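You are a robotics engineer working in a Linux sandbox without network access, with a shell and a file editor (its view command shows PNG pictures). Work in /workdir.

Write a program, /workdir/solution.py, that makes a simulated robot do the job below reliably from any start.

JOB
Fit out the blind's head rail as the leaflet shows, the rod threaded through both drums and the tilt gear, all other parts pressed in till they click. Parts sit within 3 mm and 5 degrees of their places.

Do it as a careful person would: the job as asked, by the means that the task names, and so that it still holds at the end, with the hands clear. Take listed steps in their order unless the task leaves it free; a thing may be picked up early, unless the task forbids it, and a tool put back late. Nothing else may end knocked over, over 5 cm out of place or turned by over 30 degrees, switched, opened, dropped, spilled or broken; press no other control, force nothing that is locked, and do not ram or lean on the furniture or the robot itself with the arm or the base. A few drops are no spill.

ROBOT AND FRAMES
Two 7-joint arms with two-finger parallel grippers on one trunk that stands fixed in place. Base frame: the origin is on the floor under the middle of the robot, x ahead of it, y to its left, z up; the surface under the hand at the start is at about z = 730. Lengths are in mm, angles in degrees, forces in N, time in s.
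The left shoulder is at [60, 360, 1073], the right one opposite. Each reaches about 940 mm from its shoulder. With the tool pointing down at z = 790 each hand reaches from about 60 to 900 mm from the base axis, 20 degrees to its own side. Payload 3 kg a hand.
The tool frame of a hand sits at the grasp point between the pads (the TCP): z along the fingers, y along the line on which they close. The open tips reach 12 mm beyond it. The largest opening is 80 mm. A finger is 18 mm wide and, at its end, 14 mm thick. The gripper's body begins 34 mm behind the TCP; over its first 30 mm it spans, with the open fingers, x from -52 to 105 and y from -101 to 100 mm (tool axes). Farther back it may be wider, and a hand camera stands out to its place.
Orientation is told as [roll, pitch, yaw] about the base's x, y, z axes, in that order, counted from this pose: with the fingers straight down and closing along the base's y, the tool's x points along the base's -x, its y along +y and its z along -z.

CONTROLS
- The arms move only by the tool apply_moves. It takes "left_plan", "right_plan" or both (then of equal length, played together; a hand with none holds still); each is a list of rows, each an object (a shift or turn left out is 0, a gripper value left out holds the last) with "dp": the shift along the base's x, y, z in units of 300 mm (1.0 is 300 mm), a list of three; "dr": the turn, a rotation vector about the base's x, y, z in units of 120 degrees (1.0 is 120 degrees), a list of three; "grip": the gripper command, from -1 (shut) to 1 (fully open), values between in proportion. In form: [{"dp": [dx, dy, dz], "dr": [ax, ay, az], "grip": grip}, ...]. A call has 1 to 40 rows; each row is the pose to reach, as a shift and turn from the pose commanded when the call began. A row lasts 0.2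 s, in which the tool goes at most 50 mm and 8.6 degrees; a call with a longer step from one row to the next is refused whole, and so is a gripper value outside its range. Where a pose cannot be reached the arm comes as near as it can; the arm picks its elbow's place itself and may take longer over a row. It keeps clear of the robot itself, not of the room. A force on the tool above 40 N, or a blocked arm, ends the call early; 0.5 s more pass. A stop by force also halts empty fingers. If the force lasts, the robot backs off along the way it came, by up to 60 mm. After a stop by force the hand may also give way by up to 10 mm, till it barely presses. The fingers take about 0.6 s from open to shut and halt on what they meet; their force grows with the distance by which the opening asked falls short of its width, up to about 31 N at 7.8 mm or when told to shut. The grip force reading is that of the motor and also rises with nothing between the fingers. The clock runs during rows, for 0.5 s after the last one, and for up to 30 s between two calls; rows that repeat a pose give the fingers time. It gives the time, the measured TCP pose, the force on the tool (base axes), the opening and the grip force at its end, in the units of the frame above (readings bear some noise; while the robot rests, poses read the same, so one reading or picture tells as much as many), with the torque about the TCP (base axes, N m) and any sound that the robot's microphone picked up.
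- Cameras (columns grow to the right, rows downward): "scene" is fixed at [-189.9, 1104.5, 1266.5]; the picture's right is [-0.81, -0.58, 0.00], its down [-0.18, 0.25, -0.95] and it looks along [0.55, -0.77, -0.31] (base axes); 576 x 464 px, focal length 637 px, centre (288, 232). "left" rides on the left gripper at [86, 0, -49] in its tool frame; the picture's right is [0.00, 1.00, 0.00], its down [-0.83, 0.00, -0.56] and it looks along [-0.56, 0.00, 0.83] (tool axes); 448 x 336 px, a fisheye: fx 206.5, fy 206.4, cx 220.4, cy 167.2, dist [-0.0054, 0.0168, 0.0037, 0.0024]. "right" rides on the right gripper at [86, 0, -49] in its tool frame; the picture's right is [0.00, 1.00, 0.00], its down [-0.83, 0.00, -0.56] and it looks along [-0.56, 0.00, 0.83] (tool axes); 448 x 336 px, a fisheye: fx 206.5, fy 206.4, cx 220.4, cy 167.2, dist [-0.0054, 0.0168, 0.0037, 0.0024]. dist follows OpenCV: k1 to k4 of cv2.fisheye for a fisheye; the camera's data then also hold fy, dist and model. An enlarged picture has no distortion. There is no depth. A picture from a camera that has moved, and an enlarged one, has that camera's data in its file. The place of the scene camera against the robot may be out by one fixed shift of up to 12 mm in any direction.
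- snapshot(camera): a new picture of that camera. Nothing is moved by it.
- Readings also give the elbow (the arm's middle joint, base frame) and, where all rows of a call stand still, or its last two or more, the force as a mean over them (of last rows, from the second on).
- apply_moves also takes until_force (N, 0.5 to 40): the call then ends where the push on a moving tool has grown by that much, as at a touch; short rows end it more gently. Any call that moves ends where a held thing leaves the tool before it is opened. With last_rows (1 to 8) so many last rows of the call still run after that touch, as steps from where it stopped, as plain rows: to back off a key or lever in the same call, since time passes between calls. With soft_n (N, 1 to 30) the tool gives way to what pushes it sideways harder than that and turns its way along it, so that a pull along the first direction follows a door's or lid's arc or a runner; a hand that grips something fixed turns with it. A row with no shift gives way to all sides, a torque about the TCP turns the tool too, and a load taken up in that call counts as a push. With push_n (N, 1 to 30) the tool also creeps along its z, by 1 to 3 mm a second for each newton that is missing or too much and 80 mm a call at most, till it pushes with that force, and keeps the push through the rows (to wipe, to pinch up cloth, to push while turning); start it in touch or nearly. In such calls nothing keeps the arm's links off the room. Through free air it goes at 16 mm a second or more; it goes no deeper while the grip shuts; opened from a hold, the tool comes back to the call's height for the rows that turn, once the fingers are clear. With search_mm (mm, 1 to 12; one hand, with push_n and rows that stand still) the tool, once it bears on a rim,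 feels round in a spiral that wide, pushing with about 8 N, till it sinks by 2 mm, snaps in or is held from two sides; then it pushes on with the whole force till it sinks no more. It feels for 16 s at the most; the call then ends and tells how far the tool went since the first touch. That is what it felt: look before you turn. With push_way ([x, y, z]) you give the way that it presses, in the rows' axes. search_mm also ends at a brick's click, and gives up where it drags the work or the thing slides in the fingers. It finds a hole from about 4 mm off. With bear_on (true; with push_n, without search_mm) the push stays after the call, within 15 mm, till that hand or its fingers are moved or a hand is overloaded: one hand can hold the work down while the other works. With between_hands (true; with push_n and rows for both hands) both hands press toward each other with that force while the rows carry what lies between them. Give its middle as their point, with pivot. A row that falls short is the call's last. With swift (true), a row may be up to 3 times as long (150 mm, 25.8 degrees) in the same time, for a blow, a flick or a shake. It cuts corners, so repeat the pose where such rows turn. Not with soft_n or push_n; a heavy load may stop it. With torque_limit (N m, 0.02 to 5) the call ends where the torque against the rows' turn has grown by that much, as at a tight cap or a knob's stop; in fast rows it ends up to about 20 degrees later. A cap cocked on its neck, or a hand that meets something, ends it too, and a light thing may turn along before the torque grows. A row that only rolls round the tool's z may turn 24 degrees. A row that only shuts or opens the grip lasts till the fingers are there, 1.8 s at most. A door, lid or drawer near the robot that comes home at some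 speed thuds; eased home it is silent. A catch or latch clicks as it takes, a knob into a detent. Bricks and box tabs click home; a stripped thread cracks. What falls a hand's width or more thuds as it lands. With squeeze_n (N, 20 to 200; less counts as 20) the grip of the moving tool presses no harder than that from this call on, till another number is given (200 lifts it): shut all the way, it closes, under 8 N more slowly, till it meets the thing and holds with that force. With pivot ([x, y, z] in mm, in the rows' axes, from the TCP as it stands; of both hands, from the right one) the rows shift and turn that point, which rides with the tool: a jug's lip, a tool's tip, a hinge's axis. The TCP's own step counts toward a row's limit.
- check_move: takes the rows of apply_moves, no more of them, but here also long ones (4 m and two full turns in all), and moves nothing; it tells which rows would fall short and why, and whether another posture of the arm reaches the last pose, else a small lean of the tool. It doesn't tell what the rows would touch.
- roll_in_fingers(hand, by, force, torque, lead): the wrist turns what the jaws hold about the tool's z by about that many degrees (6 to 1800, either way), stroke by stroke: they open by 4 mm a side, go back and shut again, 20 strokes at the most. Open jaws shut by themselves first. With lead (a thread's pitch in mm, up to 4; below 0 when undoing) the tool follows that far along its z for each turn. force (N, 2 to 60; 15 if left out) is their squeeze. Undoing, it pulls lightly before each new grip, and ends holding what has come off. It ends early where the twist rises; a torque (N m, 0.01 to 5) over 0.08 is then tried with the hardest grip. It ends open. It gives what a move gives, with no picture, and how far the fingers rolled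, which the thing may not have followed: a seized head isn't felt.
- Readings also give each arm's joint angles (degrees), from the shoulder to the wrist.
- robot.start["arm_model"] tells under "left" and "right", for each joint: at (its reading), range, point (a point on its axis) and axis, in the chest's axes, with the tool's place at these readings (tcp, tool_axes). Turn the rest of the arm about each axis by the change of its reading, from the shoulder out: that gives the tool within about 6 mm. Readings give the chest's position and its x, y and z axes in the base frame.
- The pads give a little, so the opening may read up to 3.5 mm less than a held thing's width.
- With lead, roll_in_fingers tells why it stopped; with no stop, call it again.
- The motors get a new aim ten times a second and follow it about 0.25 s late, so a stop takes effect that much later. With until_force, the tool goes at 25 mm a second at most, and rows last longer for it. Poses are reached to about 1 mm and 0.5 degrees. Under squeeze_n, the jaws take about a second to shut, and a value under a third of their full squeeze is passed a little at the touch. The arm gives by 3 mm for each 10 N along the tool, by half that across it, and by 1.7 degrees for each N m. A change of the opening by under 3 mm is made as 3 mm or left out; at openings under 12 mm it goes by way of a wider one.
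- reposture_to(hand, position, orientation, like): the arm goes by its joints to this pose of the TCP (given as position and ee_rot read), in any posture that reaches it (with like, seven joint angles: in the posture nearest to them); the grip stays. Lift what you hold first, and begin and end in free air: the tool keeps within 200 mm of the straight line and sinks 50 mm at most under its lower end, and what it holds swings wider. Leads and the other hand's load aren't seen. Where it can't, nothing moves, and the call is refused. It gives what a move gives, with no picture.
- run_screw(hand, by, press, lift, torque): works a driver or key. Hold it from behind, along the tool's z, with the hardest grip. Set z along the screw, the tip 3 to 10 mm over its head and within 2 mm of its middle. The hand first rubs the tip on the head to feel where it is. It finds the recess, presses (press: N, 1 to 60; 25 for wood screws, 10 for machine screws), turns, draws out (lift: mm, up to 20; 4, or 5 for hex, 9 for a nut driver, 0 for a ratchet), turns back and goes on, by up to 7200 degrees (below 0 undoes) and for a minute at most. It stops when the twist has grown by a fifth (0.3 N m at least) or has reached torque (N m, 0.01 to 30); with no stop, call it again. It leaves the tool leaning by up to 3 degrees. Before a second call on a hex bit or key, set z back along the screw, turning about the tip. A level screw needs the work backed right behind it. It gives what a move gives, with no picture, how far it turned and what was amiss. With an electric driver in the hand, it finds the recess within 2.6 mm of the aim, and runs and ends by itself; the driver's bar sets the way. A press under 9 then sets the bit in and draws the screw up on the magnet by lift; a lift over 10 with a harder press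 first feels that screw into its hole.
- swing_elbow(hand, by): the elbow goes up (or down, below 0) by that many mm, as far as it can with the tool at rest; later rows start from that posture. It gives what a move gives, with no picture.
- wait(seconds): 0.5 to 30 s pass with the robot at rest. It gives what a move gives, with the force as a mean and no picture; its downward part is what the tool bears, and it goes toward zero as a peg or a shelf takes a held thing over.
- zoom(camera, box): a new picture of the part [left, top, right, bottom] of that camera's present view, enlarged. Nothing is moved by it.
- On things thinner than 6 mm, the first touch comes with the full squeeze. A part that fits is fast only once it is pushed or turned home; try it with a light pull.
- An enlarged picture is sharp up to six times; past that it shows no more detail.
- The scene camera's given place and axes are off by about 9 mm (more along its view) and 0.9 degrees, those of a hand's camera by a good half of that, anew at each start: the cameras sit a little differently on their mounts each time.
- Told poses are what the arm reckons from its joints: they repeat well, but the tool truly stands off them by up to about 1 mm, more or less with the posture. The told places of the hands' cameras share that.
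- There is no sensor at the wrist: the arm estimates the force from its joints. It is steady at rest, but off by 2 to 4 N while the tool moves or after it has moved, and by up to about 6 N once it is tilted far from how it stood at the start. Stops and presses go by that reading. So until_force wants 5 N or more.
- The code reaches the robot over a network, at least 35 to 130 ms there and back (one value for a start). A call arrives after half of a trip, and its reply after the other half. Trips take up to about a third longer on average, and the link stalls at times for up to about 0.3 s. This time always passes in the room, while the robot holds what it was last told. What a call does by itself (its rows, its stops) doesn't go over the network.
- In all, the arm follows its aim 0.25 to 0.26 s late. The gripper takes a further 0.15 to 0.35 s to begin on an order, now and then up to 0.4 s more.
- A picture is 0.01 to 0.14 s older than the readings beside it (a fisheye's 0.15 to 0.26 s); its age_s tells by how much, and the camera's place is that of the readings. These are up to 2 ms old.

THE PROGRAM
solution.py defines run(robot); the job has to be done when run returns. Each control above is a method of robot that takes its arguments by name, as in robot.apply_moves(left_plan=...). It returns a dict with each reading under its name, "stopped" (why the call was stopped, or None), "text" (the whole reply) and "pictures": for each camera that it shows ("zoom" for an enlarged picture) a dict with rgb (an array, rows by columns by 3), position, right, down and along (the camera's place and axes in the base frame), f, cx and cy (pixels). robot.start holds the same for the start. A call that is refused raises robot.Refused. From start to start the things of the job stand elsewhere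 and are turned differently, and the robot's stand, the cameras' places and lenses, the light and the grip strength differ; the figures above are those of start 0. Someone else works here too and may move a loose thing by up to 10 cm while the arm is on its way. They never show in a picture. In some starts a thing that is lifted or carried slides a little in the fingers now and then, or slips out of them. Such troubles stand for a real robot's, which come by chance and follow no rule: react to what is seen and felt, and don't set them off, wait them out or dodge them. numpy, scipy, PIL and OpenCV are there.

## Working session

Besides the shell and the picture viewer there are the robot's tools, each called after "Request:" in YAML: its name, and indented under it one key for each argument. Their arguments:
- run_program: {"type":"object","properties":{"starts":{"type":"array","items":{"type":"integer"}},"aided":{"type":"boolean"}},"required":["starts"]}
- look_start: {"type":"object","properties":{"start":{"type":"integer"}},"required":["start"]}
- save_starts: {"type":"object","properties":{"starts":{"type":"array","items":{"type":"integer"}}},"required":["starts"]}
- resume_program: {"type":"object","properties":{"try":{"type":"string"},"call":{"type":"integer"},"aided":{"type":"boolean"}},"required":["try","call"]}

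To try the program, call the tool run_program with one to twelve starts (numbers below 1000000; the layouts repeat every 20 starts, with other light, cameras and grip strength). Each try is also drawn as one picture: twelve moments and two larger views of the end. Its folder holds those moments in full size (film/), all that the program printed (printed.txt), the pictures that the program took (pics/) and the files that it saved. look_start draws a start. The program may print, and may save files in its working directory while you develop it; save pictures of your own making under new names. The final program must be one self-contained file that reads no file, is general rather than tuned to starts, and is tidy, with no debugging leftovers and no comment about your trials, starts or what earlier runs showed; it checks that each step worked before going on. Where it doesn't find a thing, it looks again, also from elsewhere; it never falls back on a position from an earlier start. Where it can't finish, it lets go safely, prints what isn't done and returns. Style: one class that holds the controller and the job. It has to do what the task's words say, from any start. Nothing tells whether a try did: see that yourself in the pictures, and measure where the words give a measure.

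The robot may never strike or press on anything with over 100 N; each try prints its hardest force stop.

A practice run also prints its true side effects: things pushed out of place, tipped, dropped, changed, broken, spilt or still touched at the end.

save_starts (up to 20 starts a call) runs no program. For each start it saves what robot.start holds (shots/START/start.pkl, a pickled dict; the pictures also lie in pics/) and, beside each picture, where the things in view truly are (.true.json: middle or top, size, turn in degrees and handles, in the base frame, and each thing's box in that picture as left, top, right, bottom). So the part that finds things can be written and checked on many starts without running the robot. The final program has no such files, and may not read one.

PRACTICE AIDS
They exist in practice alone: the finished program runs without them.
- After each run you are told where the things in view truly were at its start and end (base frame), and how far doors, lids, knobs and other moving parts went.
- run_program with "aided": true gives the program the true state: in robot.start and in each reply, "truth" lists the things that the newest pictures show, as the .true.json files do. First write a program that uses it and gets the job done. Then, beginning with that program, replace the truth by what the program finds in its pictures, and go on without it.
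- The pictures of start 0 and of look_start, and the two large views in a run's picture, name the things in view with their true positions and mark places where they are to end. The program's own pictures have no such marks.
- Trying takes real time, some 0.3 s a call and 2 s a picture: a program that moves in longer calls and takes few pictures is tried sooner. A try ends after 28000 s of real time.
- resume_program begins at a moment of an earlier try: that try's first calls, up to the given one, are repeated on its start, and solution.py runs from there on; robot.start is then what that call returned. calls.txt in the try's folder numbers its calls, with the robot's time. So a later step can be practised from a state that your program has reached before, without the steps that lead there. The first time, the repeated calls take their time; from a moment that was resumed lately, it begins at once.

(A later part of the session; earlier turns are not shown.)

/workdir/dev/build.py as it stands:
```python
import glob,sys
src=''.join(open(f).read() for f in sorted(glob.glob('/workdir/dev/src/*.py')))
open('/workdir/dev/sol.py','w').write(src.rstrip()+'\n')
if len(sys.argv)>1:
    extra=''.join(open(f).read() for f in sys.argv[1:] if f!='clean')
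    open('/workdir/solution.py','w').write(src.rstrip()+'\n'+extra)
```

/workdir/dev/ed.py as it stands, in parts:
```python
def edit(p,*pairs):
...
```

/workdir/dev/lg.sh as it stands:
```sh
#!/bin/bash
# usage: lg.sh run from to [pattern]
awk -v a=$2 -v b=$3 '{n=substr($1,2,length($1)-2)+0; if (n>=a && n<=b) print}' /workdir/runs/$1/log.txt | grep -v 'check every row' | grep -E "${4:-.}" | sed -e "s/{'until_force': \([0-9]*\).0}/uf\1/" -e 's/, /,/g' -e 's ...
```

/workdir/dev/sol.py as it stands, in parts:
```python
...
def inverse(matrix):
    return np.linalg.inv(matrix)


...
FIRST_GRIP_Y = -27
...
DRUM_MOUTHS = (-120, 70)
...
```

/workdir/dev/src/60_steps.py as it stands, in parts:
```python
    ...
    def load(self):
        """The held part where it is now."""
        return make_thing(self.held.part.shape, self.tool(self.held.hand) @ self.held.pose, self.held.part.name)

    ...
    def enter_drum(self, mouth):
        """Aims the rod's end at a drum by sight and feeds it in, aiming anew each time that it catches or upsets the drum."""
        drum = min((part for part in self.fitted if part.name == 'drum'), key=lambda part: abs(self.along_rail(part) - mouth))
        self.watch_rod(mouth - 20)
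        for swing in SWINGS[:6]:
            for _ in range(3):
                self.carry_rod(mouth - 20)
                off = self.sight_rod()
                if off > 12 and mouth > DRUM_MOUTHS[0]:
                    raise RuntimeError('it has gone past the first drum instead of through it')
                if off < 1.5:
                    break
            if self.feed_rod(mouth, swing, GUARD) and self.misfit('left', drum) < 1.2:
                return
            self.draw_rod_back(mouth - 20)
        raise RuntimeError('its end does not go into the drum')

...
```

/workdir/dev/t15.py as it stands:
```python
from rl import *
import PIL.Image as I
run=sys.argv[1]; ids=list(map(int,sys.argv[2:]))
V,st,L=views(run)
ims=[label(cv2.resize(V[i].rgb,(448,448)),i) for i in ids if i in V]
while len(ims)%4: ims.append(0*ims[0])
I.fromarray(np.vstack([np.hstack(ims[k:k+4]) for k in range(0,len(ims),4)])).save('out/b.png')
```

Request:
run_program:
  starts: [103,106,109,110,112,114,115,118,120,124,127,137]

```text
start 103: the program ran to its end; ended at 530 s after 266 calls; force stops 0; side effects: none; picture: runs/029_start103/film.png
truly, at the start (base frame, mm): tape drum middle [498.0, -118.0, 766.0], turned -90.0 degrees; tape drum middle [498.0, -203.0, 766.0], turned -90.0 degrees; tilt rod middle [591.0, 17.0, 769.0], turned -90.0 degrees; cord lock middle [425.0, -189.0, 756.0], turned 62.0 degrees; end plug middle [580.0, 357.0, 773.0], turned -90.0 degrees; drum cradle middle [603.0, 433.0, 764.0], turned 49.0 degrees; end plug middle [580.0, -323.0, 773.0], turned -90.0 degrees; drum cradle middle [522.0, 153.0, 769.0], turned -56.0 degrees; tilt gear middle [683.0, 269.0, 755.0], turned -110.0 degrees; centre brace middle [498.0, 37.0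, 773.0], turned -90.0 degrees; head rail middle [390.0, 147.0, 768.0], turned -90.0 degrees; teal work board middle [470.0, 17.0, 751.0], turned -90.0 degrees
truly, at the end (base frame, mm): tape drum middle [389.0, 244.0, 774.0], turned -90.0 degrees; tape drum middle [389.0, 54.0, 773.0], turned -90.0 degrees; tilt rod middle [389.0, 148.0, 773.0], turned -90.0 degrees; cord lock middle [389.0, -27.0, 759.0], turned 90.0 degrees; end plug middle [389.0, 367.0, 776.0], turned -90.0 degrees; drum cradle middle [389.0, 243.0, 773.0], turned 90.0 degrees; end plug middle [389.0, -71.0, 776.0], turned -90.0 degrees; drum cradle middle [389.0, 53.0, 773.0], turned -90.0 degrees; tilt gear middle [389.0, 328.0, 776.0], turned -90.0 degrees; centre brace middle [389.0, 148.0, 776.0], turned -90.0 degrees
The head rail is fitted out.

start 106: the program ran to its end; ended at 601 s after 286 calls; force stops 0; side effects: none; picture: runs/029_start106/film.png
truly, at the start (base frame, mm): tape drum middle [448.0, -168.0, 766.0], turned -90.0 degrees; tape drum middle [448.0, -253.0, 766.0], turned -90.0 degrees; tilt rod middle [541.0, -33.0, 769.0], turned -90.0 degrees; cord lock middle [412.0, -77.0, 756.0], turned 111.0 degrees; end plug middle [530.0, 307.0, 773.0], turned -90.0 degrees; drum cradle middle [575.0, 391.0, 760.0], turned -180.0 degrees; end plug middle [530.0, -373.0, 773.0], turned -90.0 degrees; drum cradle middle [455.0, 99.0, 769.0], turned -109.0 degrees; tilt gear middle [625.0, 269.0, 755.0], turned 146.0 degrees; centre brace middle [448.0, -13.0, 773.0], turned -90.0 degrees; leaflet middle [754.0, -120.0, 863.0], turned -93.0 degrees; teal work board middle [420.0, -33.0, 751.0], turned -90.0 degrees
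truly, at the end (base frame, mm): tape drum middle [340.0, 194.0, 773.0], turned 90.0 degrees; tape drum middle [340.0, 4.0, 773.0], turned -90.0 degrees; tilt rod middle [340.0, 97.0, 773.0], turned -90.0 degrees; cord lock middle [340.0, -77.0, 759.0], turned 90.0 degrees; end plug middle [340.0, 317.0, 776.0], turned 90.0 degrees; drum cradle middle [340.0, 193.0, 773.0], turned -90.0 degrees; end plug middle [339.0, -121.0, 776.0], turned -90.0 degrees; drum cradle middle [340.0, 3.0, 773.0], turned -90.0 degrees; tilt gear middle [340.0, 278.0, 776.0], turned 90.0 degrees; centre brace middle [340.0, 98.0, 776.0], turned -90.0 degrees
The head rail is fitted out.

start 109: the program ran to its end; ended at 710 s after 348 calls; force stops 0; side effects: none; picture: runs/029_start109/film.png
truly, at the start (base frame, mm): tape drum middle [448.0, -168.0, 766.0], turned -90.0 degrees; tape drum middle [448.0, -253.0, 766.0], turned -90.0 degrees; tilt rod middle [541.0, -33.0, 769.0], turned -90.0 degrees; cord lock middle [441.0, -380.0, 756.0], turned 106.0 degrees; end plug middle [530.0, 307.0, 773.0], turned -90.0 degrees; drum cradle middle [521.0, 403.0, 758.0], turned -63.0 degrees; end plug middle [530.0, -373.0, 773.0], turned -90.0 degrees; drum cradle middle [433.0, 178.0, 769.0], turned -131.0 degrees; tilt gear middle [607.0, 237.0, 755.0], turned -70.0 degrees; centre brace middle [448.0, -13.0, 773.0], turned -90.0 degrees; head rail middle [340.0, 97.0, 768.0], turned -90.0 degrees; leaflet middle [764.0, -18.0, 863.0], turned -93.0 degrees; teal work board middle [420.0, -33.0, 751.0], turned -90.0 degrees
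truly, at the end (base frame, mm): tape drum middle [340.0, 194.0, 773.0], turned 90.0 degrees; tape drum middle [340.0, 4.0, 773.0], turned -90.0 degrees; tilt rod middle [340.0, 97.0, 773.0], turned -90.0 degrees; cord lock middle [339.0, -77.0, 759.0], turned 90.0 degrees; end plug middle [340.0, 317.0, 776.0], turned 90.0 degrees; drum cradle middle [340.0, 193.0, 773.0], turned -90.0 degrees; end plug middle [339.0, -121.0, 776.0], turned -90.0 degrees; drum cradle middle [339.0, 3.0, 773.0], turned -90.0 degrees; tilt gear middle [340.0, 278.0, 776.0], turned -90.0 degrees; centre brace middle [340.0, 98.0, 776.0], turned -90.0 degrees
drum cradle: the left hand was stopped: stopped in row 3 (left hand): the held thing left the tool; the commanded pose is now the measured one
drum cradle: it does not show between the fingers
drum cradle: it is no longer where it was found
The head rail is fitted out.

start 110: the program ran to its end; ended at 604 s after 262 calls; force stops 0; side effects: none; picture: runs/029_start110/film.png
truly, at the start (base frame, mm): tape drum middle [598.0, -218.0, 766.0], turned -90.0 degrees; tape drum middle [598.0, -303.0, 766.0], turned -90.0 degrees; tilt rod middle [691.0, -83.0, 769.0], turned -90.0 degrees; cord lock middle [584.0, -113.0, 756.0], turned 12.0 degrees; end plug middle [680.0, 257.0, 773.0], turned -90.0 degrees; drum cradle middle [756.0, 325.0, 759.0], turned -10.0 degrees; end plug middle [680.0, -423.0, 773.0], turned -90.0 degrees; drum cradle middle [622.0, 178.0, 769.0], turned 49.0 degrees; tilt gear middle [757.0, 135.0, 755.0], turned -171.0 degrees; centre brace middle [598.0, -63.0, 773.0], turned -90.0 degrees; head rail middle [490.0, 47.0, 768.0], turned -90.0 degrees; teal work board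 middle [570.0, -83.0, 751.0], turned -90.0 degrees
truly, at the end (base frame, mm): tape drum middle [491.0, 144.0, 773.0], turned -90.0 degrees; tape drum middle [491.0, -46.0, 773.0], turned -90.0 degrees; tilt rod middle [491.0, 48.0, 773.0], turned -90.0 degrees; cord lock middle [491.0, -127.0, 759.0], turned -90.0 degrees; end plug middle [491.0, 266.0, 776.0], turned -90.0 degrees; drum cradle middle [491.0, 143.0, 773.0], turned 90.0 degrees; end plug middle [491.0, -171.0, 776.0], turned -90.0 degrees; drum cradle middle [491.0, -47.0, 773.0], turned 90.0 degrees; tilt gear middle [491.0, 228.0, 776.0], turned -90.0 degrees; centre brace middle [491.0, 48.0, 776.0], turned -90.0 degrees
The head rail is fitted out.

start 112: the program ran to its end; ended at 646 s after 336 calls; force stops 0; side effects: none; picture: runs/029_start112/film.png
truly, at the start (base frame, mm): tape drum middle [448.0, -168.0, 766.0], turned -90.0 degrees; tape drum middle [448.0, -253.0, 766.0], turned -90.0 degrees; tilt rod middle [541.0, -33.0, 769.0], turned -90.0 degrees; cord lock middle [442.0, 170.0, 756.0], turned 120.0 degrees; end plug middle [530.0, 307.0, 773.0], turned -90.0 degrees; drum cradle middle [426.0, 244.0, 769.0], turned 119.0 degrees; end plug middle [530.0, -373.0, 773.0], turned -90.0 degrees; drum cradle middle [465.0, 46.0, 769.0], turned 14.0 degrees; tilt gear middle [614.0, 239.0, 755.0], turned -114.0 degrees; centre brace middle [448.0, -13.0, 773.0], turned -90.0 degrees; teal work board middle [420.0, -33.0, 751.0], turned -90.0 degrees; leaflet middle [793.0, 10.0, 863.0], turned -103.0 degrees; head rail middle [340.0, 97.0, 768.0], turned -90.0 degrees
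truly, at the end (base frame, mm): tape drum middle [340.0, 194.0, 773.0], turned 90.0 degrees; tape drum middle [341.0, 4.0, 773.0], turned -90.0 degrees; tilt rod middle [341.0, 98.0, 773.0], turned -90.0 degrees; cord lock middle [341.0, -77.0, 759.0], turned 90.0 degrees; end plug middle [340.0, 317.0, 776.0], turned 91.0 degrees; drum cradle middle [340.0, 193.0, 773.0], turned 90.0 degrees; end plug middle [341.0, -120.0, 776.0], turned -89.0 degrees; drum cradle middle [341.0, 3.0, 773.0], turned 90.0 degrees; tilt gear middle [340.0, 278.0, 776.0], turned -90.0 degrees; centre brace middle [341.0, 98.0, 776.0], turned -90.0 degrees
end plug: the left hand was stopped: stopped in row 7 (left hand): the held thing left the tool; the commanded pose is now the measured one
tape drum: the right hand was stopped: stopped in row 3 (right hand): the held thing left the tool; the commanded pose is now the measured one
The head rail is fitted out.

start 114: the program ran to its end; ended at 550 s after 252 calls; force stops 0; side effects: none; picture: runs/029_start114/film.png
truly, at the start (base frame, mm): tape drum middle [498.0, -168.0, 766.0], turned -90.0 degrees; tape drum middle [498.0, -253.0, 766.0], turned -90.0 degrees; tilt rod middle [591.0, -33.0, 769.0], turned -90.0 degrees; cord lock middle [512.0, -357.0, 756.0], turned -28.0 degrees; end plug middle [580.0, 307.0, 773.0], turned -90.0 degrees; drum cradle middle [507.0, 386.0, 762.0], turned -168.0 degrees; end plug middle [580.0, -373.0, 773.0], turned -90.0 degrees; drum cradle middle [491.0, 140.0, 769.0], turned 146.0 degrees; tilt gear middle [622.0, 255.0, 773.0], turned 100.0 degrees; centre brace middle [498.0, -13.0, 773.0], turned -90.0 degrees; leaflet middle [779.0, -125.0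, 863.0], turned -88.0 degrees; teal work board middle [470.0, -33.0, 751.0], turned -90.0 degrees; head rail middle [390.0, 97.0, 768.0], turned -90.0 degrees
truly, at the end (base frame, mm): tape drum middle [390.0, 194.0, 773.0], turned -90.0 degrees; tape drum middle [389.0, 4.0, 773.0], turned -90.0 degrees; tilt rod middle [389.0, 97.0, 773.0], turned -90.0 degrees; cord lock middle [389.0, -77.0, 759.0], turned -90.0 degrees; end plug middle [390.0, 317.0, 776.0], turned -90.0 degrees; drum cradle middle [390.0, 193.0, 773.0], turned -90.0 degrees; end plug middle [389.0, -121.0, 776.0], turned -90.0 degrees; drum cradle middle [390.0, 3.0, 773.0], turned 90.0 degrees; tilt gear middle [390.0, 278.0, 776.0], turned 90.0 degrees; centre brace middle [390.0, 98.0, 776.0], turned -90.0 degrees
The head rail is fitted out.

start 115: the program ran to its end; ended at 627 s after 339 calls; force stops 0; side effects: none; picture: runs/029_start115/film.png
truly, at the start (base frame, mm): tape drum middle [498.0, -168.0, 766.0], turned -90.0 degrees; tape drum middle [498.0, -253.0, 766.0], turned -90.0 degrees; tilt rod middle [591.0, -33.0, 769.0], turned -90.0 degrees; cord lock middle [431.0, -181.0, 756.0], turned 38.0 degrees; end plug middle [580.0, 307.0, 773.0], turned -90.0 degrees; drum cradle middle [484.0, 208.0, 769.0], turned -168.0 degrees; end plug middle [580.0, -373.0, 773.0], turned -90.0 degrees; drum cradle middle [511.0, 62.0, 769.0], turned 149.0 degrees; tilt gear middle [597.0, 260.0, 773.0], turned 94.0 degrees; centre brace middle [498.0, -13.0, 773.0], turned -90.0 degrees; head rail middle [390.0, 97.0, 768.0], turned -90.0 degrees; teal work board middle [470.0, -33.0, 751.0], turned -90.0 degrees; leaflet middle [834.0, -60.0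, 863.0], turned -91.0 degrees
truly, at the end (base frame, mm): tape drum middle [390.0, 194.0, 773.0], turned -90.0 degrees; tape drum middle [390.0, 4.0, 773.0], turned -90.0 degrees; tilt rod middle [390.0, 97.0, 773.0], turned -90.0 degrees; cord lock middle [390.0, -77.0, 759.0], turned -90.0 degrees; end plug middle [390.0, 317.0, 776.0], turned -90.0 degrees; drum cradle middle [390.0, 193.0, 773.0], turned -90.0 degrees; end plug middle [390.0, -121.0, 776.0], turned -90.0 degrees; drum cradle middle [390.0, 3.0, 773.0], turned 90.0 degrees; tilt gear middle [390.0, 278.0, 776.0], turned 90.0 degrees; centre brace middle [390.0, 98.0, 776.0], turned -90.0 degrees
drum cradle: the left hand was stopped: stopped in row 8 (left hand): the held thing left the tool; the commanded pose is now the measured one
tilt rod: its end does not go into the drum
The head rail is fitted out.

start 118: the program ran to its end; ended at 609 s after 288 calls; force stops 0; side effects: none; picture: runs/029_start118/film.png
truly, at the start (base frame, mm): tape drum middle [448.0, -68.0, 766.0], turned -90.0 degrees; tape drum middle [448.0, -153.0, 766.0], turned -90.0 degrees; tilt rod middle [541.0, 67.0, 769.0], turned -90.0 degrees; cord lock middle [455.0, 206.0, 756.0], turned 131.0 degrees; end plug middle [530.0, 407.0, 773.0], turned -90.0 degrees; drum cradle middle [470.0, 324.0, 769.0], turned -23.0 degrees; end plug middle [530.0, -273.0, 773.0], turned -90.0 degrees; drum cradle middle [390.0, -122.0, 769.0], turned -167.0 degrees; tilt gear middle [605.0, 59.0, 755.0], turned -35.0 degrees; centre brace middle [448.0, 87.0, 773.0], turned -90.0 degrees; head rail middle [340.0, 197.0, 768.0], turned -90.0 degrees; teal work board middle [420.0, 67.0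, 751.0], turned -90.0 degrees; leaflet middle [793.0, 98.0, 863.0], turned -87.0 degrees
truly, at the end (base frame, mm): tape drum middle [339.0, 294.0, 773.0], turned -90.0 degrees; tape drum middle [339.0, 104.0, 773.0], turned 90.0 degrees; tilt rod middle [339.0, 198.0, 773.0], turned -90.0 degrees; cord lock middle [339.0, 23.0, 759.0], turned 90.0 degrees; end plug middle [339.0, 418.0, 776.0], turned 90.0 degrees; drum cradle middle [339.0, 293.0, 773.0], turned 90.0 degrees; end plug middle [339.0, -21.0, 776.0], turned -90.0 degrees; drum cradle middle [339.0, 103.0, 773.0], turned -90.0 degrees; tilt gear middle [339.0, 378.0, 776.0], turned 90.0 degrees; centre brace middle [339.0, 198.0, 776.0], turned -90.0 degrees
The head rail is fitted out.

start 120: the program ran to its end; ended at 715 s after 330 calls; force stops 0; side effects: none; picture: runs/029_start120/film.png
truly, at the start (base frame, mm): tape drum middle [448.0, -68.0, 766.0], turned -90.0 degrees; tape drum middle [448.0, -153.0, 766.0], turned -90.0 degrees; tilt rod middle [541.0, 67.0, 769.0], turned -90.0 degrees; cord lock middle [409.0, -4.0, 756.0], turned -178.0 degrees; end plug middle [530.0, 407.0, 773.0], turned -90.0 degrees; drum cradle middle [512.0, 461.0, 769.0], turned 104.0 degrees; end plug middle [530.0, -273.0, 773.0], turned -90.0 degrees; drum cradle middle [448.0, 172.0, 769.0], turned -90.0 degrees; tilt gear middle [605.0, 361.0, 755.0], turned -136.0 degrees; centre brace middle [448.0, 87.0, 773.0], turned -90.0 degrees; leaflet middle [788.0, 76.0, 863.0], turned -86.0 degrees; teal work board middle [420.0, 67.0, 751.0], turned -90.0 degrees
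truly, at the end (base frame, mm): tape drum middle [340.0, 294.0, 773.0], turned -90.0 degrees; tape drum middle [340.0, 104.0, 773.0], turned 90.0 degrees; tilt rod middle [340.0, 197.0, 773.0], turned -90.0 degrees; cord lock middle [339.0, 23.0, 759.0], turned -90.0 degrees; end plug middle [341.0, 417.0, 776.0], turned 90.0 degrees; drum cradle middle [340.0, 293.0, 773.0], turned 90.0 degrees; end plug middle [339.0, -21.0, 776.0], turned -90.0 degrees; drum cradle middle [340.0, 103.0, 773.0], turned -90.0 degrees; tilt gear middle [341.0, 378.0, 776.0], turned -91.0 degrees; centre brace middle [340.0, 198.0, 776.0], turned -90.0 degrees
tape drum: the right hand was stopped: stopped in row 7 (right hand): the held thing left the tool; the commanded pose is now the measured one
tape drum: the right hand was stopped: stopped in row 3 (right hand): the held thing left the tool; the commanded pose is now the measured one
centre brace: the left hand was stopped: stopped in row 3 (left hand): the held thing left the tool; the commanded pose is now the measured one
The head rail is fitted out.

start 124: the program ran to its end; ended at 588 s after 282 calls; force stops 0; side effects: none; picture: runs/029_start124/film.png
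truly, at the start (base frame, mm): tape drum middle [498.0, -218.0, 766.0], turned -90.0 degrees; tape drum middle [498.0, -303.0, 766.0], turned -90.0 degrees; tilt rod middle [591.0, -83.0, 769.0], turned -90.0 degrees; cord lock middle [398.0, -295.0, 756.0], turned 122.0 degrees; end plug middle [580.0, 257.0, 773.0], turned -90.0 degrees; drum cradle middle [485.0, 46.0, 769.0], turned 55.0 degrees; end plug middle [580.0, -423.0, 773.0], turned -90.0 degrees; drum cradle middle [490.0, 209.0, 769.0], turned 66.0 degrees; tilt gear middle [677.0, -55.0, 747.0], turned -138.0 degrees; centre brace middle [498.0, -63.0, 773.0], turned -90.0 degrees; teal work board middle [470.0, -83.0, 751.0], turned -90.0 degrees; leaflet middle [827.0, -12.0, 863.0], turned -72.0 degrees; head rail middle [390.0, 47.0, 768.0], turned -90.0 degrees
truly, at the end (base frame, mm): tape drum middle [390.0, 144.0, 773.0], turned 90.0 degrees; tape drum middle [390.0, -46.0, 773.0], turned -90.0 degrees; tilt rod middle [390.0, 49.0, 773.0], turned -90.0 degrees; cord lock middle [390.0, -127.0, 759.0], turned 90.0 degrees; end plug middle [390.0, 266.0, 776.0], turned -90.0 degrees; drum cradle middle [390.0, -47.0, 773.0], turned 90.0 degrees; end plug middle [390.0, -171.0, 776.0], turned -90.0 degrees; drum cradle middle [390.0, 143.0, 773.0], turned 90.0 degrees; tilt gear middle [390.0, 228.0, 776.0], turned -90.0 degrees; centre brace middle [390.0, 48.0, 776.0], turned -90.0 degrees
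The head rail is fitted out.

start 127: the program ran to its end; ended at 730 s after 315 calls; force stops 0; side effects: none; picture: runs/029_start127/film.png
truly, at the start (base frame, mm): tape drum middle [548.0, -268.0, 766.0], turned -90.0 degrees; tape drum middle [548.0, -353.0, 766.0], turned -90.0 degrees; tilt rod middle [641.0, -133.0, 769.0], turned -90.0 degrees; cord lock middle [464.0, -369.0, 756.0], turned 124.0 degrees; end plug middle [630.0, 207.0, 773.0], turned -90.0 degrees; drum cradle middle [596.0, 289.0, 762.0], turned -47.0 degrees; end plug middle [630.0, -473.0, 773.0], turned -90.0 degrees; drum cradle middle [519.0, -33.0, 769.0], turned -175.0 degrees; tilt gear middle [715.0, 80.0, 747.0], turned 94.0 degrees; centre brace middle [548.0, -113.0, 773.0], turned -90.0 degrees; teal work board middle [520.0, -133.0, 751.0], turned -90.0 degrees; head rail middle [440.0, -3.0, 768.0], turned -90.0 degrees; leaflet middle [851.0, -126.0, 863.0], turned -91.0 degrees
truly, at the end (base frame, mm): tape drum middle [440.0, 94.0, 773.0], turned -91.0 degrees; tape drum middle [441.0, -96.0, 773.0], turned -90.0 degrees; tilt rod middle [441.0, -1.0, 773.0], turned -90.0 degrees; cord lock middle [441.0, -177.0, 759.0], turned 90.0 degrees; end plug middle [440.0, 217.0, 776.0], turned -91.0 degrees; drum cradle middle [440.0, 93.0, 773.0], turned -91.0 degrees; end plug middle [441.0, -221.0, 776.0], turned -90.0 degrees; drum cradle middle [441.0, -97.0, 773.0], turned 90.0 degrees; tilt gear middle [440.0, 178.0, 776.0], turned 90.0 degrees; centre brace middle [441.0, -2.0, 776.0], turned -90.0 degrees
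tilt gear: the fingers did not get hold of it
tape drum: the right hand was stopped: stopped in row 3 (right hand): the held thing left the tool; the commanded pose is now the measured one
The head rail is fitted out.

start 137: the program ran to its end; ended at 663 s after 299 calls; force stops 0; side effects: none; picture: runs/029_start137/film.png
truly, at the start (base frame, mm): tape drum middle [448.0, -168.0, 766.0], turned -90.0 degrees; tape drum middle [448.0, -253.0, 766.0], turned -90.0 degrees; tilt rod middle [541.0, -33.0, 769.0], turned -90.0 degrees; cord lock middle [432.0, -92.0, 756.0], turned 28.0 degrees; end plug middle [530.0, 307.0, 773.0], turned -90.0 degrees; drum cradle middle [454.0, 311.0, 769.0], turned -55.0 degrees; end plug middle [530.0, -373.0, 773.0], turned -90.0 degrees; drum cradle middle [427.0, 165.0, 769.0], turned 140.0 degrees; tilt gear middle [566.0, 261.0, 773.0], turned 74.0 degrees; centre brace middle [448.0, -13.0, 773.0], turned -90.0 degrees; teal work board middle [420.0, -33.0, 751.0], turned -90.0 degrees; head rail middle [340.0, 97.0, 768.0], turned -90.0 degrees; leaflet middle [792.0, 15.0, 863.0], turned -71.0 degrees
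truly, at the end (base frame, mm): tape drum middle [340.0, 194.0, 773.0], turned 90.0 degrees; tape drum middle [340.0, 4.0, 773.0], turned -90.0 degrees; tilt rod middle [340.0, 99.0, 773.0], turned -90.0 degrees; cord lock middle [340.0, -77.0, 759.0], turned -90.0 degrees; end plug middle [339.0, 318.0, 776.0], turned -89.0 degrees; drum cradle middle [340.0, 193.0, 773.0], turned -90.0 degrees; end plug middle [340.0, -120.0, 776.0], turned -90.0 degrees; drum cradle middle [340.0, 3.0, 773.0], turned 90.0 degrees; tilt gear middle [339.0, 278.0, 776.0], turned 90.0 degrees; centre brace middle [340.0, 98.0, 776.0], turned -90.0 degrees
drum cradle: it is no longer where it was found
The head rail is fitted out.
```

```bash
cd /workdir/dev; python3 sm.py 029 | cut -c1-420; ls ../runs/029_start124; 
```

```text
029_start103  |24 lo* |62 ge* |77 pl* |92 cr* |107 cr* |123 dr |139 dr |155 ro 206.5 206.2 208.6 209.2 |219 br* |235 pl* real 1071 sim 530.0
029_start106  |24 lo* |62 ge* |77 pluuuuuu* |100 cruuuu* |121 cr* |136 dr |152 dr |167 rouuuu 201.9 207.5uuuu 208.8 |239 br* |255 pl* real 1211 sim 600.8
029_start109  |24 lo* |60 ge* |76 pluuuuuu* |99 cruuuu !110: drum cradle: the left hand was stopped: stopped in row 3 (l |110 cr* |135 cr !142: drum cradle: it does not show between the fingers |142 cr g146 !150: drum cradle: it is no longer where it was found |150 cr MOVEuu MOVE* |199 druuu |220 dr |233 rouuu mf0.75@279 203.8 207.9uuuu 209.0 |301 br* |317 pl* real 1346 sim 710.4
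029_start110  |24 lo* |63 ge* |79 pl* mf1.17@94 |94 cr MOVE* |121 cr* |136 dr |152 dr |167 ro 203.8 209.1 209.8 |217 br* |232 pl* mf0.62@252 real 1269 sim 603.9
029_start112  |24 lo* |62 ge* |78 pluuuuuu !92: end plug: the left hand was stopped: stopped in row 7 (left |92 pluuuuuu* |126 cruuuuuu* |149 cr* |164 druuu !174: tape drum: the right hand was stopped: stopped in row 3 (ri |174 dr |199 dr |214 rouuuu 205.1 205.4 209.0uuuuu 210.0 |283 br* |299 pl g311 mf4.55@315* PUSH real 1169 sim 645.9
029_start114  |24 lo* mf0.61@62 |62 ge* |78 pl* |92 cr* |107 cr* |123 dr |139 dr |155 ro 202.3 207.6 208.2 |205 br* |221 pl* real 1258 sim 549.9
029_start115  |24 lo* |61 ge* |77 pl* |90 cr !96: drum cradle: the left hand was stopped: stopped in row 8 (l |96 cr* |121 cr* |137 dr |153 dr |169 ro g201 g210 g225 g234 g243 g252 !253: tilt rod: its end does not go into the drum |253 ro 205.4 207.7 208.8 |292 br* |308 pl* real 1211 sim 626.9
029_start118  |24 lo* |64 ge* |80 pluuuuu* |102 cruuuuuu* |125 cr* |140 druuuuu |164 druuuu |185 rouuu 202.5 208.7 209.5 |237 br* |253 pl*uuu real 1205 sim 609.4
029_start120  |24 lo MOVE* |74 ge* |90 pluuuuuu* |113 cruu* |129 cruuu* |148 dr !155: tape drum: the right hand was stopped: stopped in row 7 (ri |155 dr |180 druuu !191: tape drum: the right hand was stopped: stopped in row 3 (ri |191 dr |216 ro mf0.66@239 204.0 207.6 209.2 |263 br !270: centre brace: the left hand was stopped: stopped in row 3 ( |270 br* |295 pl*uuu mf0.62@319 real 1408 sim 714.9
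029_start124  |24 lo* |61 geuu MOVE MOVE* |104 pl* |120 cr* |135 cr* |150 dr |166 dr |181 ro 202.7 209.0 210.0 |237 br* |252 pl* mf0.61@270 real 1172 sim 587.6
029_start127  |24 lo* |65 ge g69 !71: tilt gear: the fingers did not get hold of it |71 ge MOVE MOVE* |117 pl* |132 cr* |147 cr* |163 dr |178 dr !183: tape drum: the right hand was stopped: stopped in row 3 (ri |183 dr |215 ro mf0.73@244 203.0 209.0 210.0 |270 br* |285 pl* mf0.69@305 real 1467 sim 729.7
029_start137  |24 lo* |67 ge* |82 pl MOVEuu* |114 cruu* |133 cr !136: drum cradle: it is no longer where it was found |136 cr* |158 druuu |178 dr |193 rouuu 204.2 208.8uuuu 210.5 |254 br* |268 pl* mf0.65@289 real 1350 sim 662.7
calls.pkl
calls.txt
film
film.png
log.txt
pics
printed.txt
solution.py
state.pkl
```

```bash
cd /workdir/dev; W=150 bash lg.sh 029_start115 196 275 | grep -v "best_fit\|register\|rod_end" | cut -c1-150 | head -60; for r in 124 137; do grep -n "threaded_tip" -B3 ../runs/029_start$r/log.txt | grep -v "register\|rod_end" | cut -c1-140; done
```

```text
[196] sight_rod tip [-1.23,49.0,-0.71] held <[-0.9,-7.4,9.2] [-127.0,127.4,0.2]>
[197] t382.8 R n4 p[390.0,-59.2,783.3] r[-0.1,-0.4,89.7] F[0.0,-1.5,0.2] o5.9 uf12 
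[198] t383.7 R n2 p[390.3,-59.2,782.7] r[-0.1,-0.1,90.1] F[0.9,-1.5,-0.2] o5.9 
[199] t384.7 R n2 p[389.6,-58.5,783.7] r[-0.1,0.0,90.1] F[1.0,-0.7,-0.9] o5.9 
[200] t385.6 R n2 p[389.7,-59.7,783.4] r[0.0,-0.5,90.1] F[0.5,-0.3,-1.4] o5.9 
[201] t387.9 R n9 p[389.5,-29.8,782.8] r[0.1,-0.1,89.9] F[0.6,-2.5,-2.0] o5.9 uf12 stopped in row 9 (right hand): force changed by as much as was aske
[202] t390.3 R n9 p[389.6,-68.7,782.8] r[0.1,-0.1,89.9] F[1.4,-0.1,0.8] o5.9 uf20 
[203] t391.3 R n2 p[389.5,-68.9,783.7] r[0.1,-0.2,89.9] F[1.4,0.2,0.7] o5.9 uf12 
[205] sight_rod tip [-0.24,49.37,-0.03] held <[-0.8,-6.6,9.9] [-127.0,127.4,0.2]>
[206] t395.9 R n4 p[390.4,-58.9,783.4] r[0.0,-0.2,89.9] F[-0.1,-1.0,-0.2] o5.9 uf12 
[207] t396.9 R n2 p[390.4,-57.6,784.0] r[0.1,-0.2,89.9] F[0.1,-1.4,-0.6] o5.9 
[208] t397.8 R n2 p[389.5,-58.8,783.7] r[0.1,-0.2,89.9] F[0.0,-0.2,-1.0] o5.9 
[209] t398.8 R n2 p[390.5,-57.7,784.7] r[-0.4,-0.2,90.4] F[0.0,0.0,-1.9] o5.9 
[210] t401.1 R n9 p[389.1,-29.7,782.7] r[0.4,0.4,89.7] F[-1.1,-1.1,-0.5] o5.9 uf12 stopped in row 9 (right hand): force changed by as much as was aske
[211] t403.5 R n9 p[389.3,-67.8,783.2] r[0.4,0.5,89.7] F[-0.8,0.4,-0.1] o5.9 uf20 
[212] t404.5 R n2 p[390.4,-68.7,783.8] r[-0.1,-0.1,89.7] F[-1.3,1.7,-1.4] o5.9 uf12 
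[214] sight_rod tip [1.67,49.69,0.25] held <[-0.7,-6.8,9.1] [-127.1,127.3,0.2]>
[215] t408.7 R n2 p[389.4,-68.4,783.1] r[0.0,-0.5,90.2] F[0.1,1.2,0.0] o5.9 uf12 
[217] sight_rod tip [-1.41,49.85,1.11] held <[-0.8,-6.6,9.4] [-127.0,127.4,0.1]>
[218] t413.1 R n2 p[390.5,-67.9,783.7] r[-0.1,0.0,90.2] F[-0.7,-0.2,-0.5] o5.9 uf12 
[220] sight_rod tip [-0.48,50.22,-0.58] held <[-0.7,-6.5,9.5] [-127.0,127.4,0.2]>
[221] t417.6 R n3 p[389.5,-58.3,782.7] r[0.0,-0.4,89.6] F[0.0,-0.8,-0.1] o5.9 uf12 
[222] t418.5 R n2 p[390.4,-58.2,783.9] r[0.0,-0.4,89.7] F[-1.2,-1.6,-1.1] o5.9 
[223] t419.5 R n2 p[390.3,-58.1,783.6] r[-0.1,0.2,89.2] F[-0.4,-1.4,-0.8] o5.9 
[224] t420.5 R n2 p[390.5,-58.5,783.1] r[0.0,-0.3,89.7] F[0.0,-1.3,-0.6] o5.9 
[225] t422.8 R n9 p[389.7,-29.8,782.9] r[0.3,0.1,89.6] F[-1.4,-1.0,-1.5] o5.9 uf12 stopped in row 9 (right hand): force changed by as much as was aske
[226] t425.2 R n9 p[389.8,-67.8,783.9] r[0.2,0.1,89.5] F[0.6,1.1,-1.6] o5.9 uf20 
[227] t426.1 R n2 p[390.0,-67.8,783.2] r[0.3,-0.3,90.1] F[0.0,1.1,-2.3] o5.9 uf12 
[229] sight_rod tip [-0.69,50.27,-0.07] held <[-0.6,-6.4,9.6] [-127.0,127.4,0.2]>
[230] t431.1 R n3 p[390.0,-58.3,783.4] r[-0.2,-0.3,90.1] F[0.3,-1.9,-0.8] o5.9 uf12 
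[231] t432.1 R n2 p[390.1,-58.4,783.6] r[-0.2,-0.3,90.5] F[0.7,-1.1,-1.3] o5.9 
[232] t433.1 R n2 p[390.0,-58.4,783.3] r[0.3,0.3,90.6] F[0.4,-1.6,-0.7] o5.9 
[233] t434.0 R n2 p[390.3,-57.6,784.0] r[-0.2,-0.3,90.1] F[0.0,-1.3,-0.9] o5.9 
[234] t436.4 R n9 p[390.5,-29.8,782.6] r[0.1,-0.1,90.1] F[0.6,-0.2,-0.2] o5.9 uf12 stopped in row 9 (right hand): force changed by as much as was aske
[235] t438.7 R n9 p[390.4,-67.6,783.3] r[0.0,-0.2,90.1] F[-0.5,-0.8,-1.1] o5.9 uf20 
[236] t439.7 R n2 p[390.4,-67.5,783.2] r[0.0,-0.1,90.1] F[-0.3,-0.7,-1.2] o5.9 uf12 
[238] sight_rod tip [-0.31,50.73,-1.1] held <[-0.7,-6.6,9.6] [-126.9,127.4,0.3]>
[239] t444.1 R n3 p[389.7,-59.0,783.9] r[0.0,-0.2,90.1] F[0.3,-2.4,-1.7] o5.9 uf12 
[240] t445.1 R n2 p[390.5,-58.1,783.2] r[0.0,0.4,89.6] F[-1.3,-1.1,-2.6] o5.9 
[241] t446.1 R n2 p[389.7,-58.3,783.9] r[0.0,0.4,90.1] F[-0.8,-1.1,-2.6] o5.9 
[242] t447.0 R n2 p[390.6,-58.4,783.7] r[0.0,0.4,90.1] F[-0.9,-1.5,-2.8] o5.9 
[243] t449.4 R n9 p[389.2,-29.5,782.7] r[0.3,0.3,89.9] F[0.6,-1.3,0.2] o5.9 uf12 stopped in row 9 (right hand): force changed by as much as was asked;
[244] t451.7 R n9 p[389.2,-68.2,783.5] r[0.2,0.3,89.9] F[-0.4,0.5,-0.4] o5.9 uf20 
[245] t452.7 R n2 p[390.2,-67.9,782.7] r[0.3,-0.2,89.9] F[0.0,-0.1,0.1] o5.9 uf12 
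[247] sight_rod tip [0.35,49.9,-1.18] held <[-0.8,-6.2,9.3] [-126.9,127.3,0.4]>
[248] t457.1 R n4 p[390.2,-57.4,784.0] r[-0.1,-1.1,89.9] F[0.6,1.0,-0.9] o5.9 uf12 
[249] t458.0 R n2 p[389.3,-58.9,783.4] r[-0.2,-0.6,89.9] F[1.1,0.9,-1.0] o5.9 
[250] t459.0 R n2 p[390.3,-57.8,783.2] r[-0.1,-1.1,89.9] F[0.2,-0.2,-1.3] o5.9 
[251] t459.9 R n2 p[390.2,-57.6,782.7] r[0.1,-1.0,90.2] F[0.7,0.2,-1.1] o5.9 
[252] t462.2 R n9 p[390.1,-30.0,783.3] r[0.2,-0.7,90.1] F[0.5,-2.4,0.7] o5.9 uf12 stopped in row 9 (right hand): force changed by as much as was asked
[253] t464.6 R n9 p[390.0,-67.2,783.3] r[0.2,-0.7,90.1] F[-2.0,-0.3,-1.2] o5.9 uf20 
[253] PRINT tilt rod: its end does not go into the drum
[253] STEP rod 0
[254] t465.6 R n2 p[389.9,-67.2,783.3] r[0.2,-0.7,90.1] F[-2.1,-0.4,-1.3] o5.9 
[255] t466.9 R n2 p[389.9,-67.2,783.3] r[0.2,-0.7,90.1] F[-1.5,-0.1,0.2] o14.9 
[256] t468.7 R n6 p[390.0,-68.6,838.4] r[0.2,-0.7,90.1] F[0.7,-1.0,0.1] o14.9 
[256] free_hand -> None 0.0s
[257] t470.9 L n7 p[579.5,510.4,1040.4] r[0.0,0.2,-0.1] F[0.7,-1.9,-0.9] o0.0 
[258] t474.2 R n13 p[369.0,-130.9,891.0] r[0.2,2.0,0.2] F[-0.6,1.5,-0.5] o79.9 
[261] t477.7 R n13 p[391.5,-88.3,835.5] r[0.0,0.0,90.3] F[-1.4,0.9,1.1] o30.4 
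334-[230]   t487.9 R n6 p[389.6, -96.8, 781.4] r[-0.3, 0.1, 89.8] F[0.3, -1.1, 5.8] o5.8 {'until_force': 20.0}  
337:[231] threaded_tip -> 202.67 1.4s
338-[232]   t490.5 R n3 p[390.0, -90.5, 781.1] r[0.1, 0.0, 90.2] F[-0.7, -2.5, 4.5] o5.8 {'until_force': 20.0}  
341:[233] threaded_tip -> 208.98 1.6s
--
344-[236]   t498.6 R n14 p[392.2, -162.8, 884.6] r[0.0, 12.1, -0.1] F[-0.6, 0.6, 2.4] o79.9   
347:[237] threaded_tip -> 210.00 0.8s
375-[242]   t554.0 R n6 p[340.4, -46.4, 781.3] r[-0.3, 0.1, 90.0] F[-2.0, -1.5, 4.0] o5.9 {'until_force': 20.0}  
378:[243] threaded_tip -> 204.17 1.3s
379-[244]   t556.6 R n3 p[340.4, -41.8, 781.4] r[-0.3, 0.1, 89.9] F[-2.2, -1.8, 3.6] o5.9 {'until_force': 20.0}  
382:[245] threaded_tip -> 208.77 1.4s
--
390-[253]   t572.1 R n14 p[341.6, -112.2, 884.7] r[-0.1, 12.0, -0.4] F[-0.1, -0.3, 0.3] o80.0   
393:[254] threaded_tip -> 210.50 0.9s
```

```bash
cd /workdir/dev; W=150 bash lg.sh 029_start115 169 196 | grep "sight_rod" | cut -c1-150;  W=170 bash lg.sh 029_start109 135 156 | grep -v "register\|FOUND\|likely" | cut -c1-170; python3 t15.py 029_start109 137 142 150
```

```text
[181] sight_rod tip [2.92,-160.14,43.7] held <[-1.4,-6.9,9.5] [127.2,-127.1,0.4]>
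[186] sight_rod tip [-1.19,-138.6,-0.6] held <[-0.6,-8.2,9.3] [-127.4,127.2,0.0]>
[196] sight_rod tip [-1.23,49.0,-0.71] held <[-0.9,-7.4,9.2] [-127.0,127.4,0.2]>
[135] best_fit -> (<[340.1,192.2,751.6] [-0.0,-0.8,0.0]>,0.76) 0.2s
[135] misfit -> 0.28 0.8s
[135] STEP cradle -95
[135] choose -> {hand=left grip={pose=<[-6.0,0.0,24.0] [180.0,-0.0,0.0]> width=46.00 cost=0.00} opening=60.00} 0.4s
[136] t274.4 L n9 p[437.9,174.0,829.7] r[-0.4,0.0,-40.9] F[-0.8,-1.7,0.4] o59.8 
[137] best_fit -> (<[433.3,178.1,747.9] [-0.8,0.2,139.0]>,0.94) 0.1s
[137] confirm -> None 0.5s
[138] t278.6 L n5 p[437.4,174.8,771.9] r[0.3,0.2,-40.9] F[-0.5,-1.9,0.9] o59.8 uf12 
[139] t280.5 L n2 p[437.2,174.4,772.2] r[0.2,0.1,-41.2] F[-0.6,-1.8,1.1] o45.8 
[140] t281.7 L n3 p[437.0,175.0,842.3] r[0.2,0.1,-41.2] F[0.9,-1.5,-1.4] o45.1 
[141] t283.9 L n7 p[346.0,1.1,844.5] r[0.1,-0.2,0.0] F[1.2,-0.7,5.6] o45.1 
[142] best_fit -> (<[340.7,1.4,819.3] [0.4,0.1,-179.8]>,0.13) 0.1s
[142] best_fit -> (<[323.1,1.3,798.6] [-38.5,0.1,-175.6]>,0.30) 0.5s
[142] PRINT drum cradle: it does not show between the fingers
[142] STEP cradle -95
[143] t287.1 L n2 p[346.0,1.0,844.4] r[0.1,-0.2,0.0] F[1.2,-0.3,6.1] o45.1 
[144] t289.3 L n7 p[437.4,176.1,839.6] r[-0.3,0.1,-41.2] F[-1.2,-1.7,0.5] o45.1 
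[145] t290.4 L n2 p[438.5,173.4,841.5] r[0.2,-0.1,-40.6] F[1.2,-0.9,-0.2] o45.1 
[146] t292.8 L n3 p[437.7,173.5,806.9] r[0.2,0.0,-41.0] F[-1.3,-0.5,0.9] o45.1 uf12 stopped in row 2 (left hand): force changed by as much as was asked; the commanded pos
[147] t294.2 L n2 p[437.6,173.5,806.9] r[0.2,0.0,-41.0] F[-0.9,-0.6,-0.6] o56.3 
[148] t296.1 L n6 p[437.5,173.6,861.9] r[0.2,0.0,-41.0] F[0.1,-1.1,-1.1] o56.3 
[148] free_hand -> None 0.3s
[148] choose -> {hand=left grip={pose=<[-6.0,0.0,24.0] [180.0,-0.0,0.0]> width=46.00 cost=0.00} opening=60.00} 0.5s
[149] t298.2 L n2 p[437.5,174.2,830.4] r[0.2,0.0,-41.0] F[0.2,0.2,-0.3] o60.2 
[150] best_fit -> (<[449.7,164.5,749.8] [-1.1,1.0,139.6]>,0.33) 0.1s
[150] confirm RAISED it is no longer where it was found
[150] PRINT drum cradle: it is no longer where it was found
[150] STEP cradle -95
[151] t301.3 L n8 p[441.5,327.5,1023.7] r[-0.4,14.3,0.0] F[1.7,-1.2,0.3] o80.1 
[152] t304.5 R n11 p[440.5,-72.9,1025.0] r[0.2,14.3,-0.1] F[0.1,0.1,-0.3] o79.8 
[156] best_fit -> (<[445.7,167.3,750.4] [-2.4,-1.2,138.0]>,0.33) 1.9s
[156] best_fit -> (<[463.9,151.1,772.7] [-103.7,38.8,103.3]>,0.78) 2.3s
[156] identify cradle [464.98,157.38,758.0] -> (<[463.9,151.1,772.7] [-103.7,38.8,103.3]>,0.78) 7.0s
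[156] choose -> None 0.0s
[156] choose -> None 18.6s
[156] choose -> {hand=right grip={pose=<[-18.0,0.0,33.2] [0.0,135.0,0.0]> width=46.00 cost=0.45} opening=60.00} 9.5s
[156] choose -> {hand=left grip={pose=<[-18.0,0.0,21.2] [159.7,0.0,83.1]> width=46.00 cost=0.36} opening=60.00} 3.5s
[156] choose -> {hand=left grip={pose=<[-6.0,0.0,9.2] [132.7,0.0,121.6]> width=46.00 cost=0.30} opening=60.00} 26.0s
```

View /workdir/dev/out/b.png

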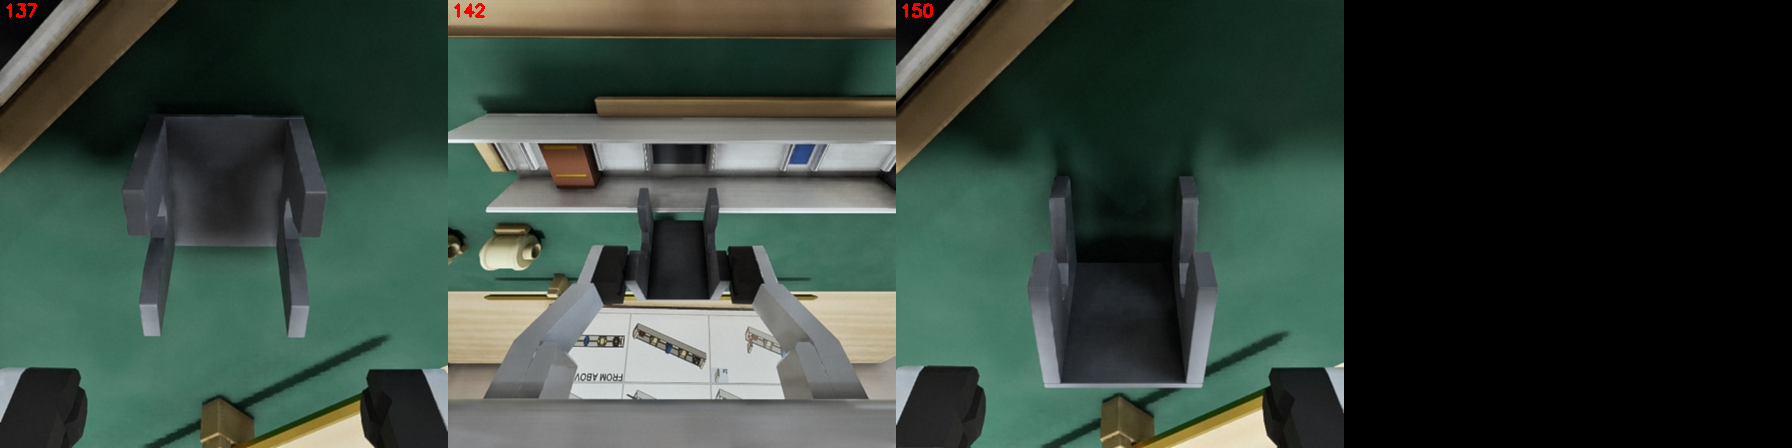

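```bash
cd /workdir/dev; python3 - <<'EOF'
from ed import edit
edit('60_steps.py',('''                if off < 1.5:
                    break
''','''                if off < 1.5:
                    break
            if mouth > DRUM_MOUTHS[0] and inverse(self.held.pose)[1, 3] > FIRST_GRIP_Y + 9:
                raise RuntimeError('it is held too far forward to reach through the second drum')
'''))
EOF
python3 - <<'EOF'
import pickle
st=pickle.load(open('/workdir/runs/029_start115/state.pkl','rb')); print(list(st['states']))
EOF
python3 mk_test.py 029_start115 8 -; cat ../runs/02[79]_*/log.txt | grep sight_rod | grep -o "held <\[[^]]*\]" | awk -F, '{print int($2)}' | sort -n | uniq -c | tr '\n' ';'
```

```text
[24, 61, 77, 90, 96, 121, 137, 153, 169, 253, 292, 308]
state of call 169
      1 -29;      3 -28;      5 -27;     27 -26;     28 -25;     28 -24;      5 -23;      2 -22;      3 -15;      1 -14;      1 -8;      1 -7;      8 -6;
```

```bash
cd /workdir/dev; sed -i 's/> FIRST_GRIP_Y + 9:/> FIRST_GRIP_Y + 12:/' src/60_steps.py; python3 mk_test.py 029_start115 8 -
```

```text
state of call 169
```

Request:
resume_program:
  try: "029_start115"
  call: 169

```text
start 115: the program ran to its end; ended at 540 s after 116 calls; force stops 0; side effects: none; picture: runs/030_start115/film.png
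truly, at the start (base frame, mm): tape drum middle [498.0, -168.0, 766.0], turned -90.0 degrees; tape drum middle [498.0, -253.0, 766.0], turned -90.0 degrees; tilt rod middle [591.0, -33.0, 769.0], turned -90.0 degrees; cord lock middle [431.0, -181.0, 756.0], turned 38.0 degrees; end plug middle [580.0, 307.0, 773.0], turned -90.0 degrees; drum cradle middle [484.0, 208.0, 769.0], turned -168.0 degrees; end plug middle [580.0, -373.0, 773.0], turned -90.0 degrees; drum cradle middle [511.0, 62.0, 769.0], turned 149.0 degrees; tilt gear middle [597.0, 260.0, 773.0], turned 94.0 degrees; centre brace middle [498.0, -13.0, 773.0], turned -90.0 degrees; head rail middle [390.0, 97.0, 768.0], turned -90.0 degrees; teal work board middle [470.0, -33.0, 751.0], turned -90.0 degrees; leaflet middle [834.0, -60.0, 863.0], turned -91.0 degrees
truly, at the end (base frame, mm): tape drum middle [390.0, 194.0, 773.0], turned -90.0 degrees; tape drum middle [390.0, 4.0, 773.0], turned -90.0 degrees; tilt rod middle [390.0, 98.0, 773.0], turned -90.0 degrees; cord lock middle [390.0, -77.0, 759.0], turned -90.0 degrees; end plug middle [390.0, 317.0, 776.0], turned -90.0 degrees; drum cradle middle [390.0, 193.0, 773.0], turned -90.0 degrees; end plug middle [390.0, -121.0, 776.0], turned -90.0 degrees; drum cradle middle [390.0, 3.0, 773.0], turned 90.0 degrees; tilt gear middle [390.0, 278.0, 776.0], turned 90.0 degrees; centre brace middle [390.0, 98.0, 776.0], turned -90.0 degrees
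tilt rod: it is held too far forward to reach through the second drum
The head rail is fitted out.
```

```bash
cd /workdir; rm -rf dev/src_027; cp -r dev/src dev/src_031; python3 dev/build.py dev/rec.py dev/run_job.py
```

```text
(no output)
```

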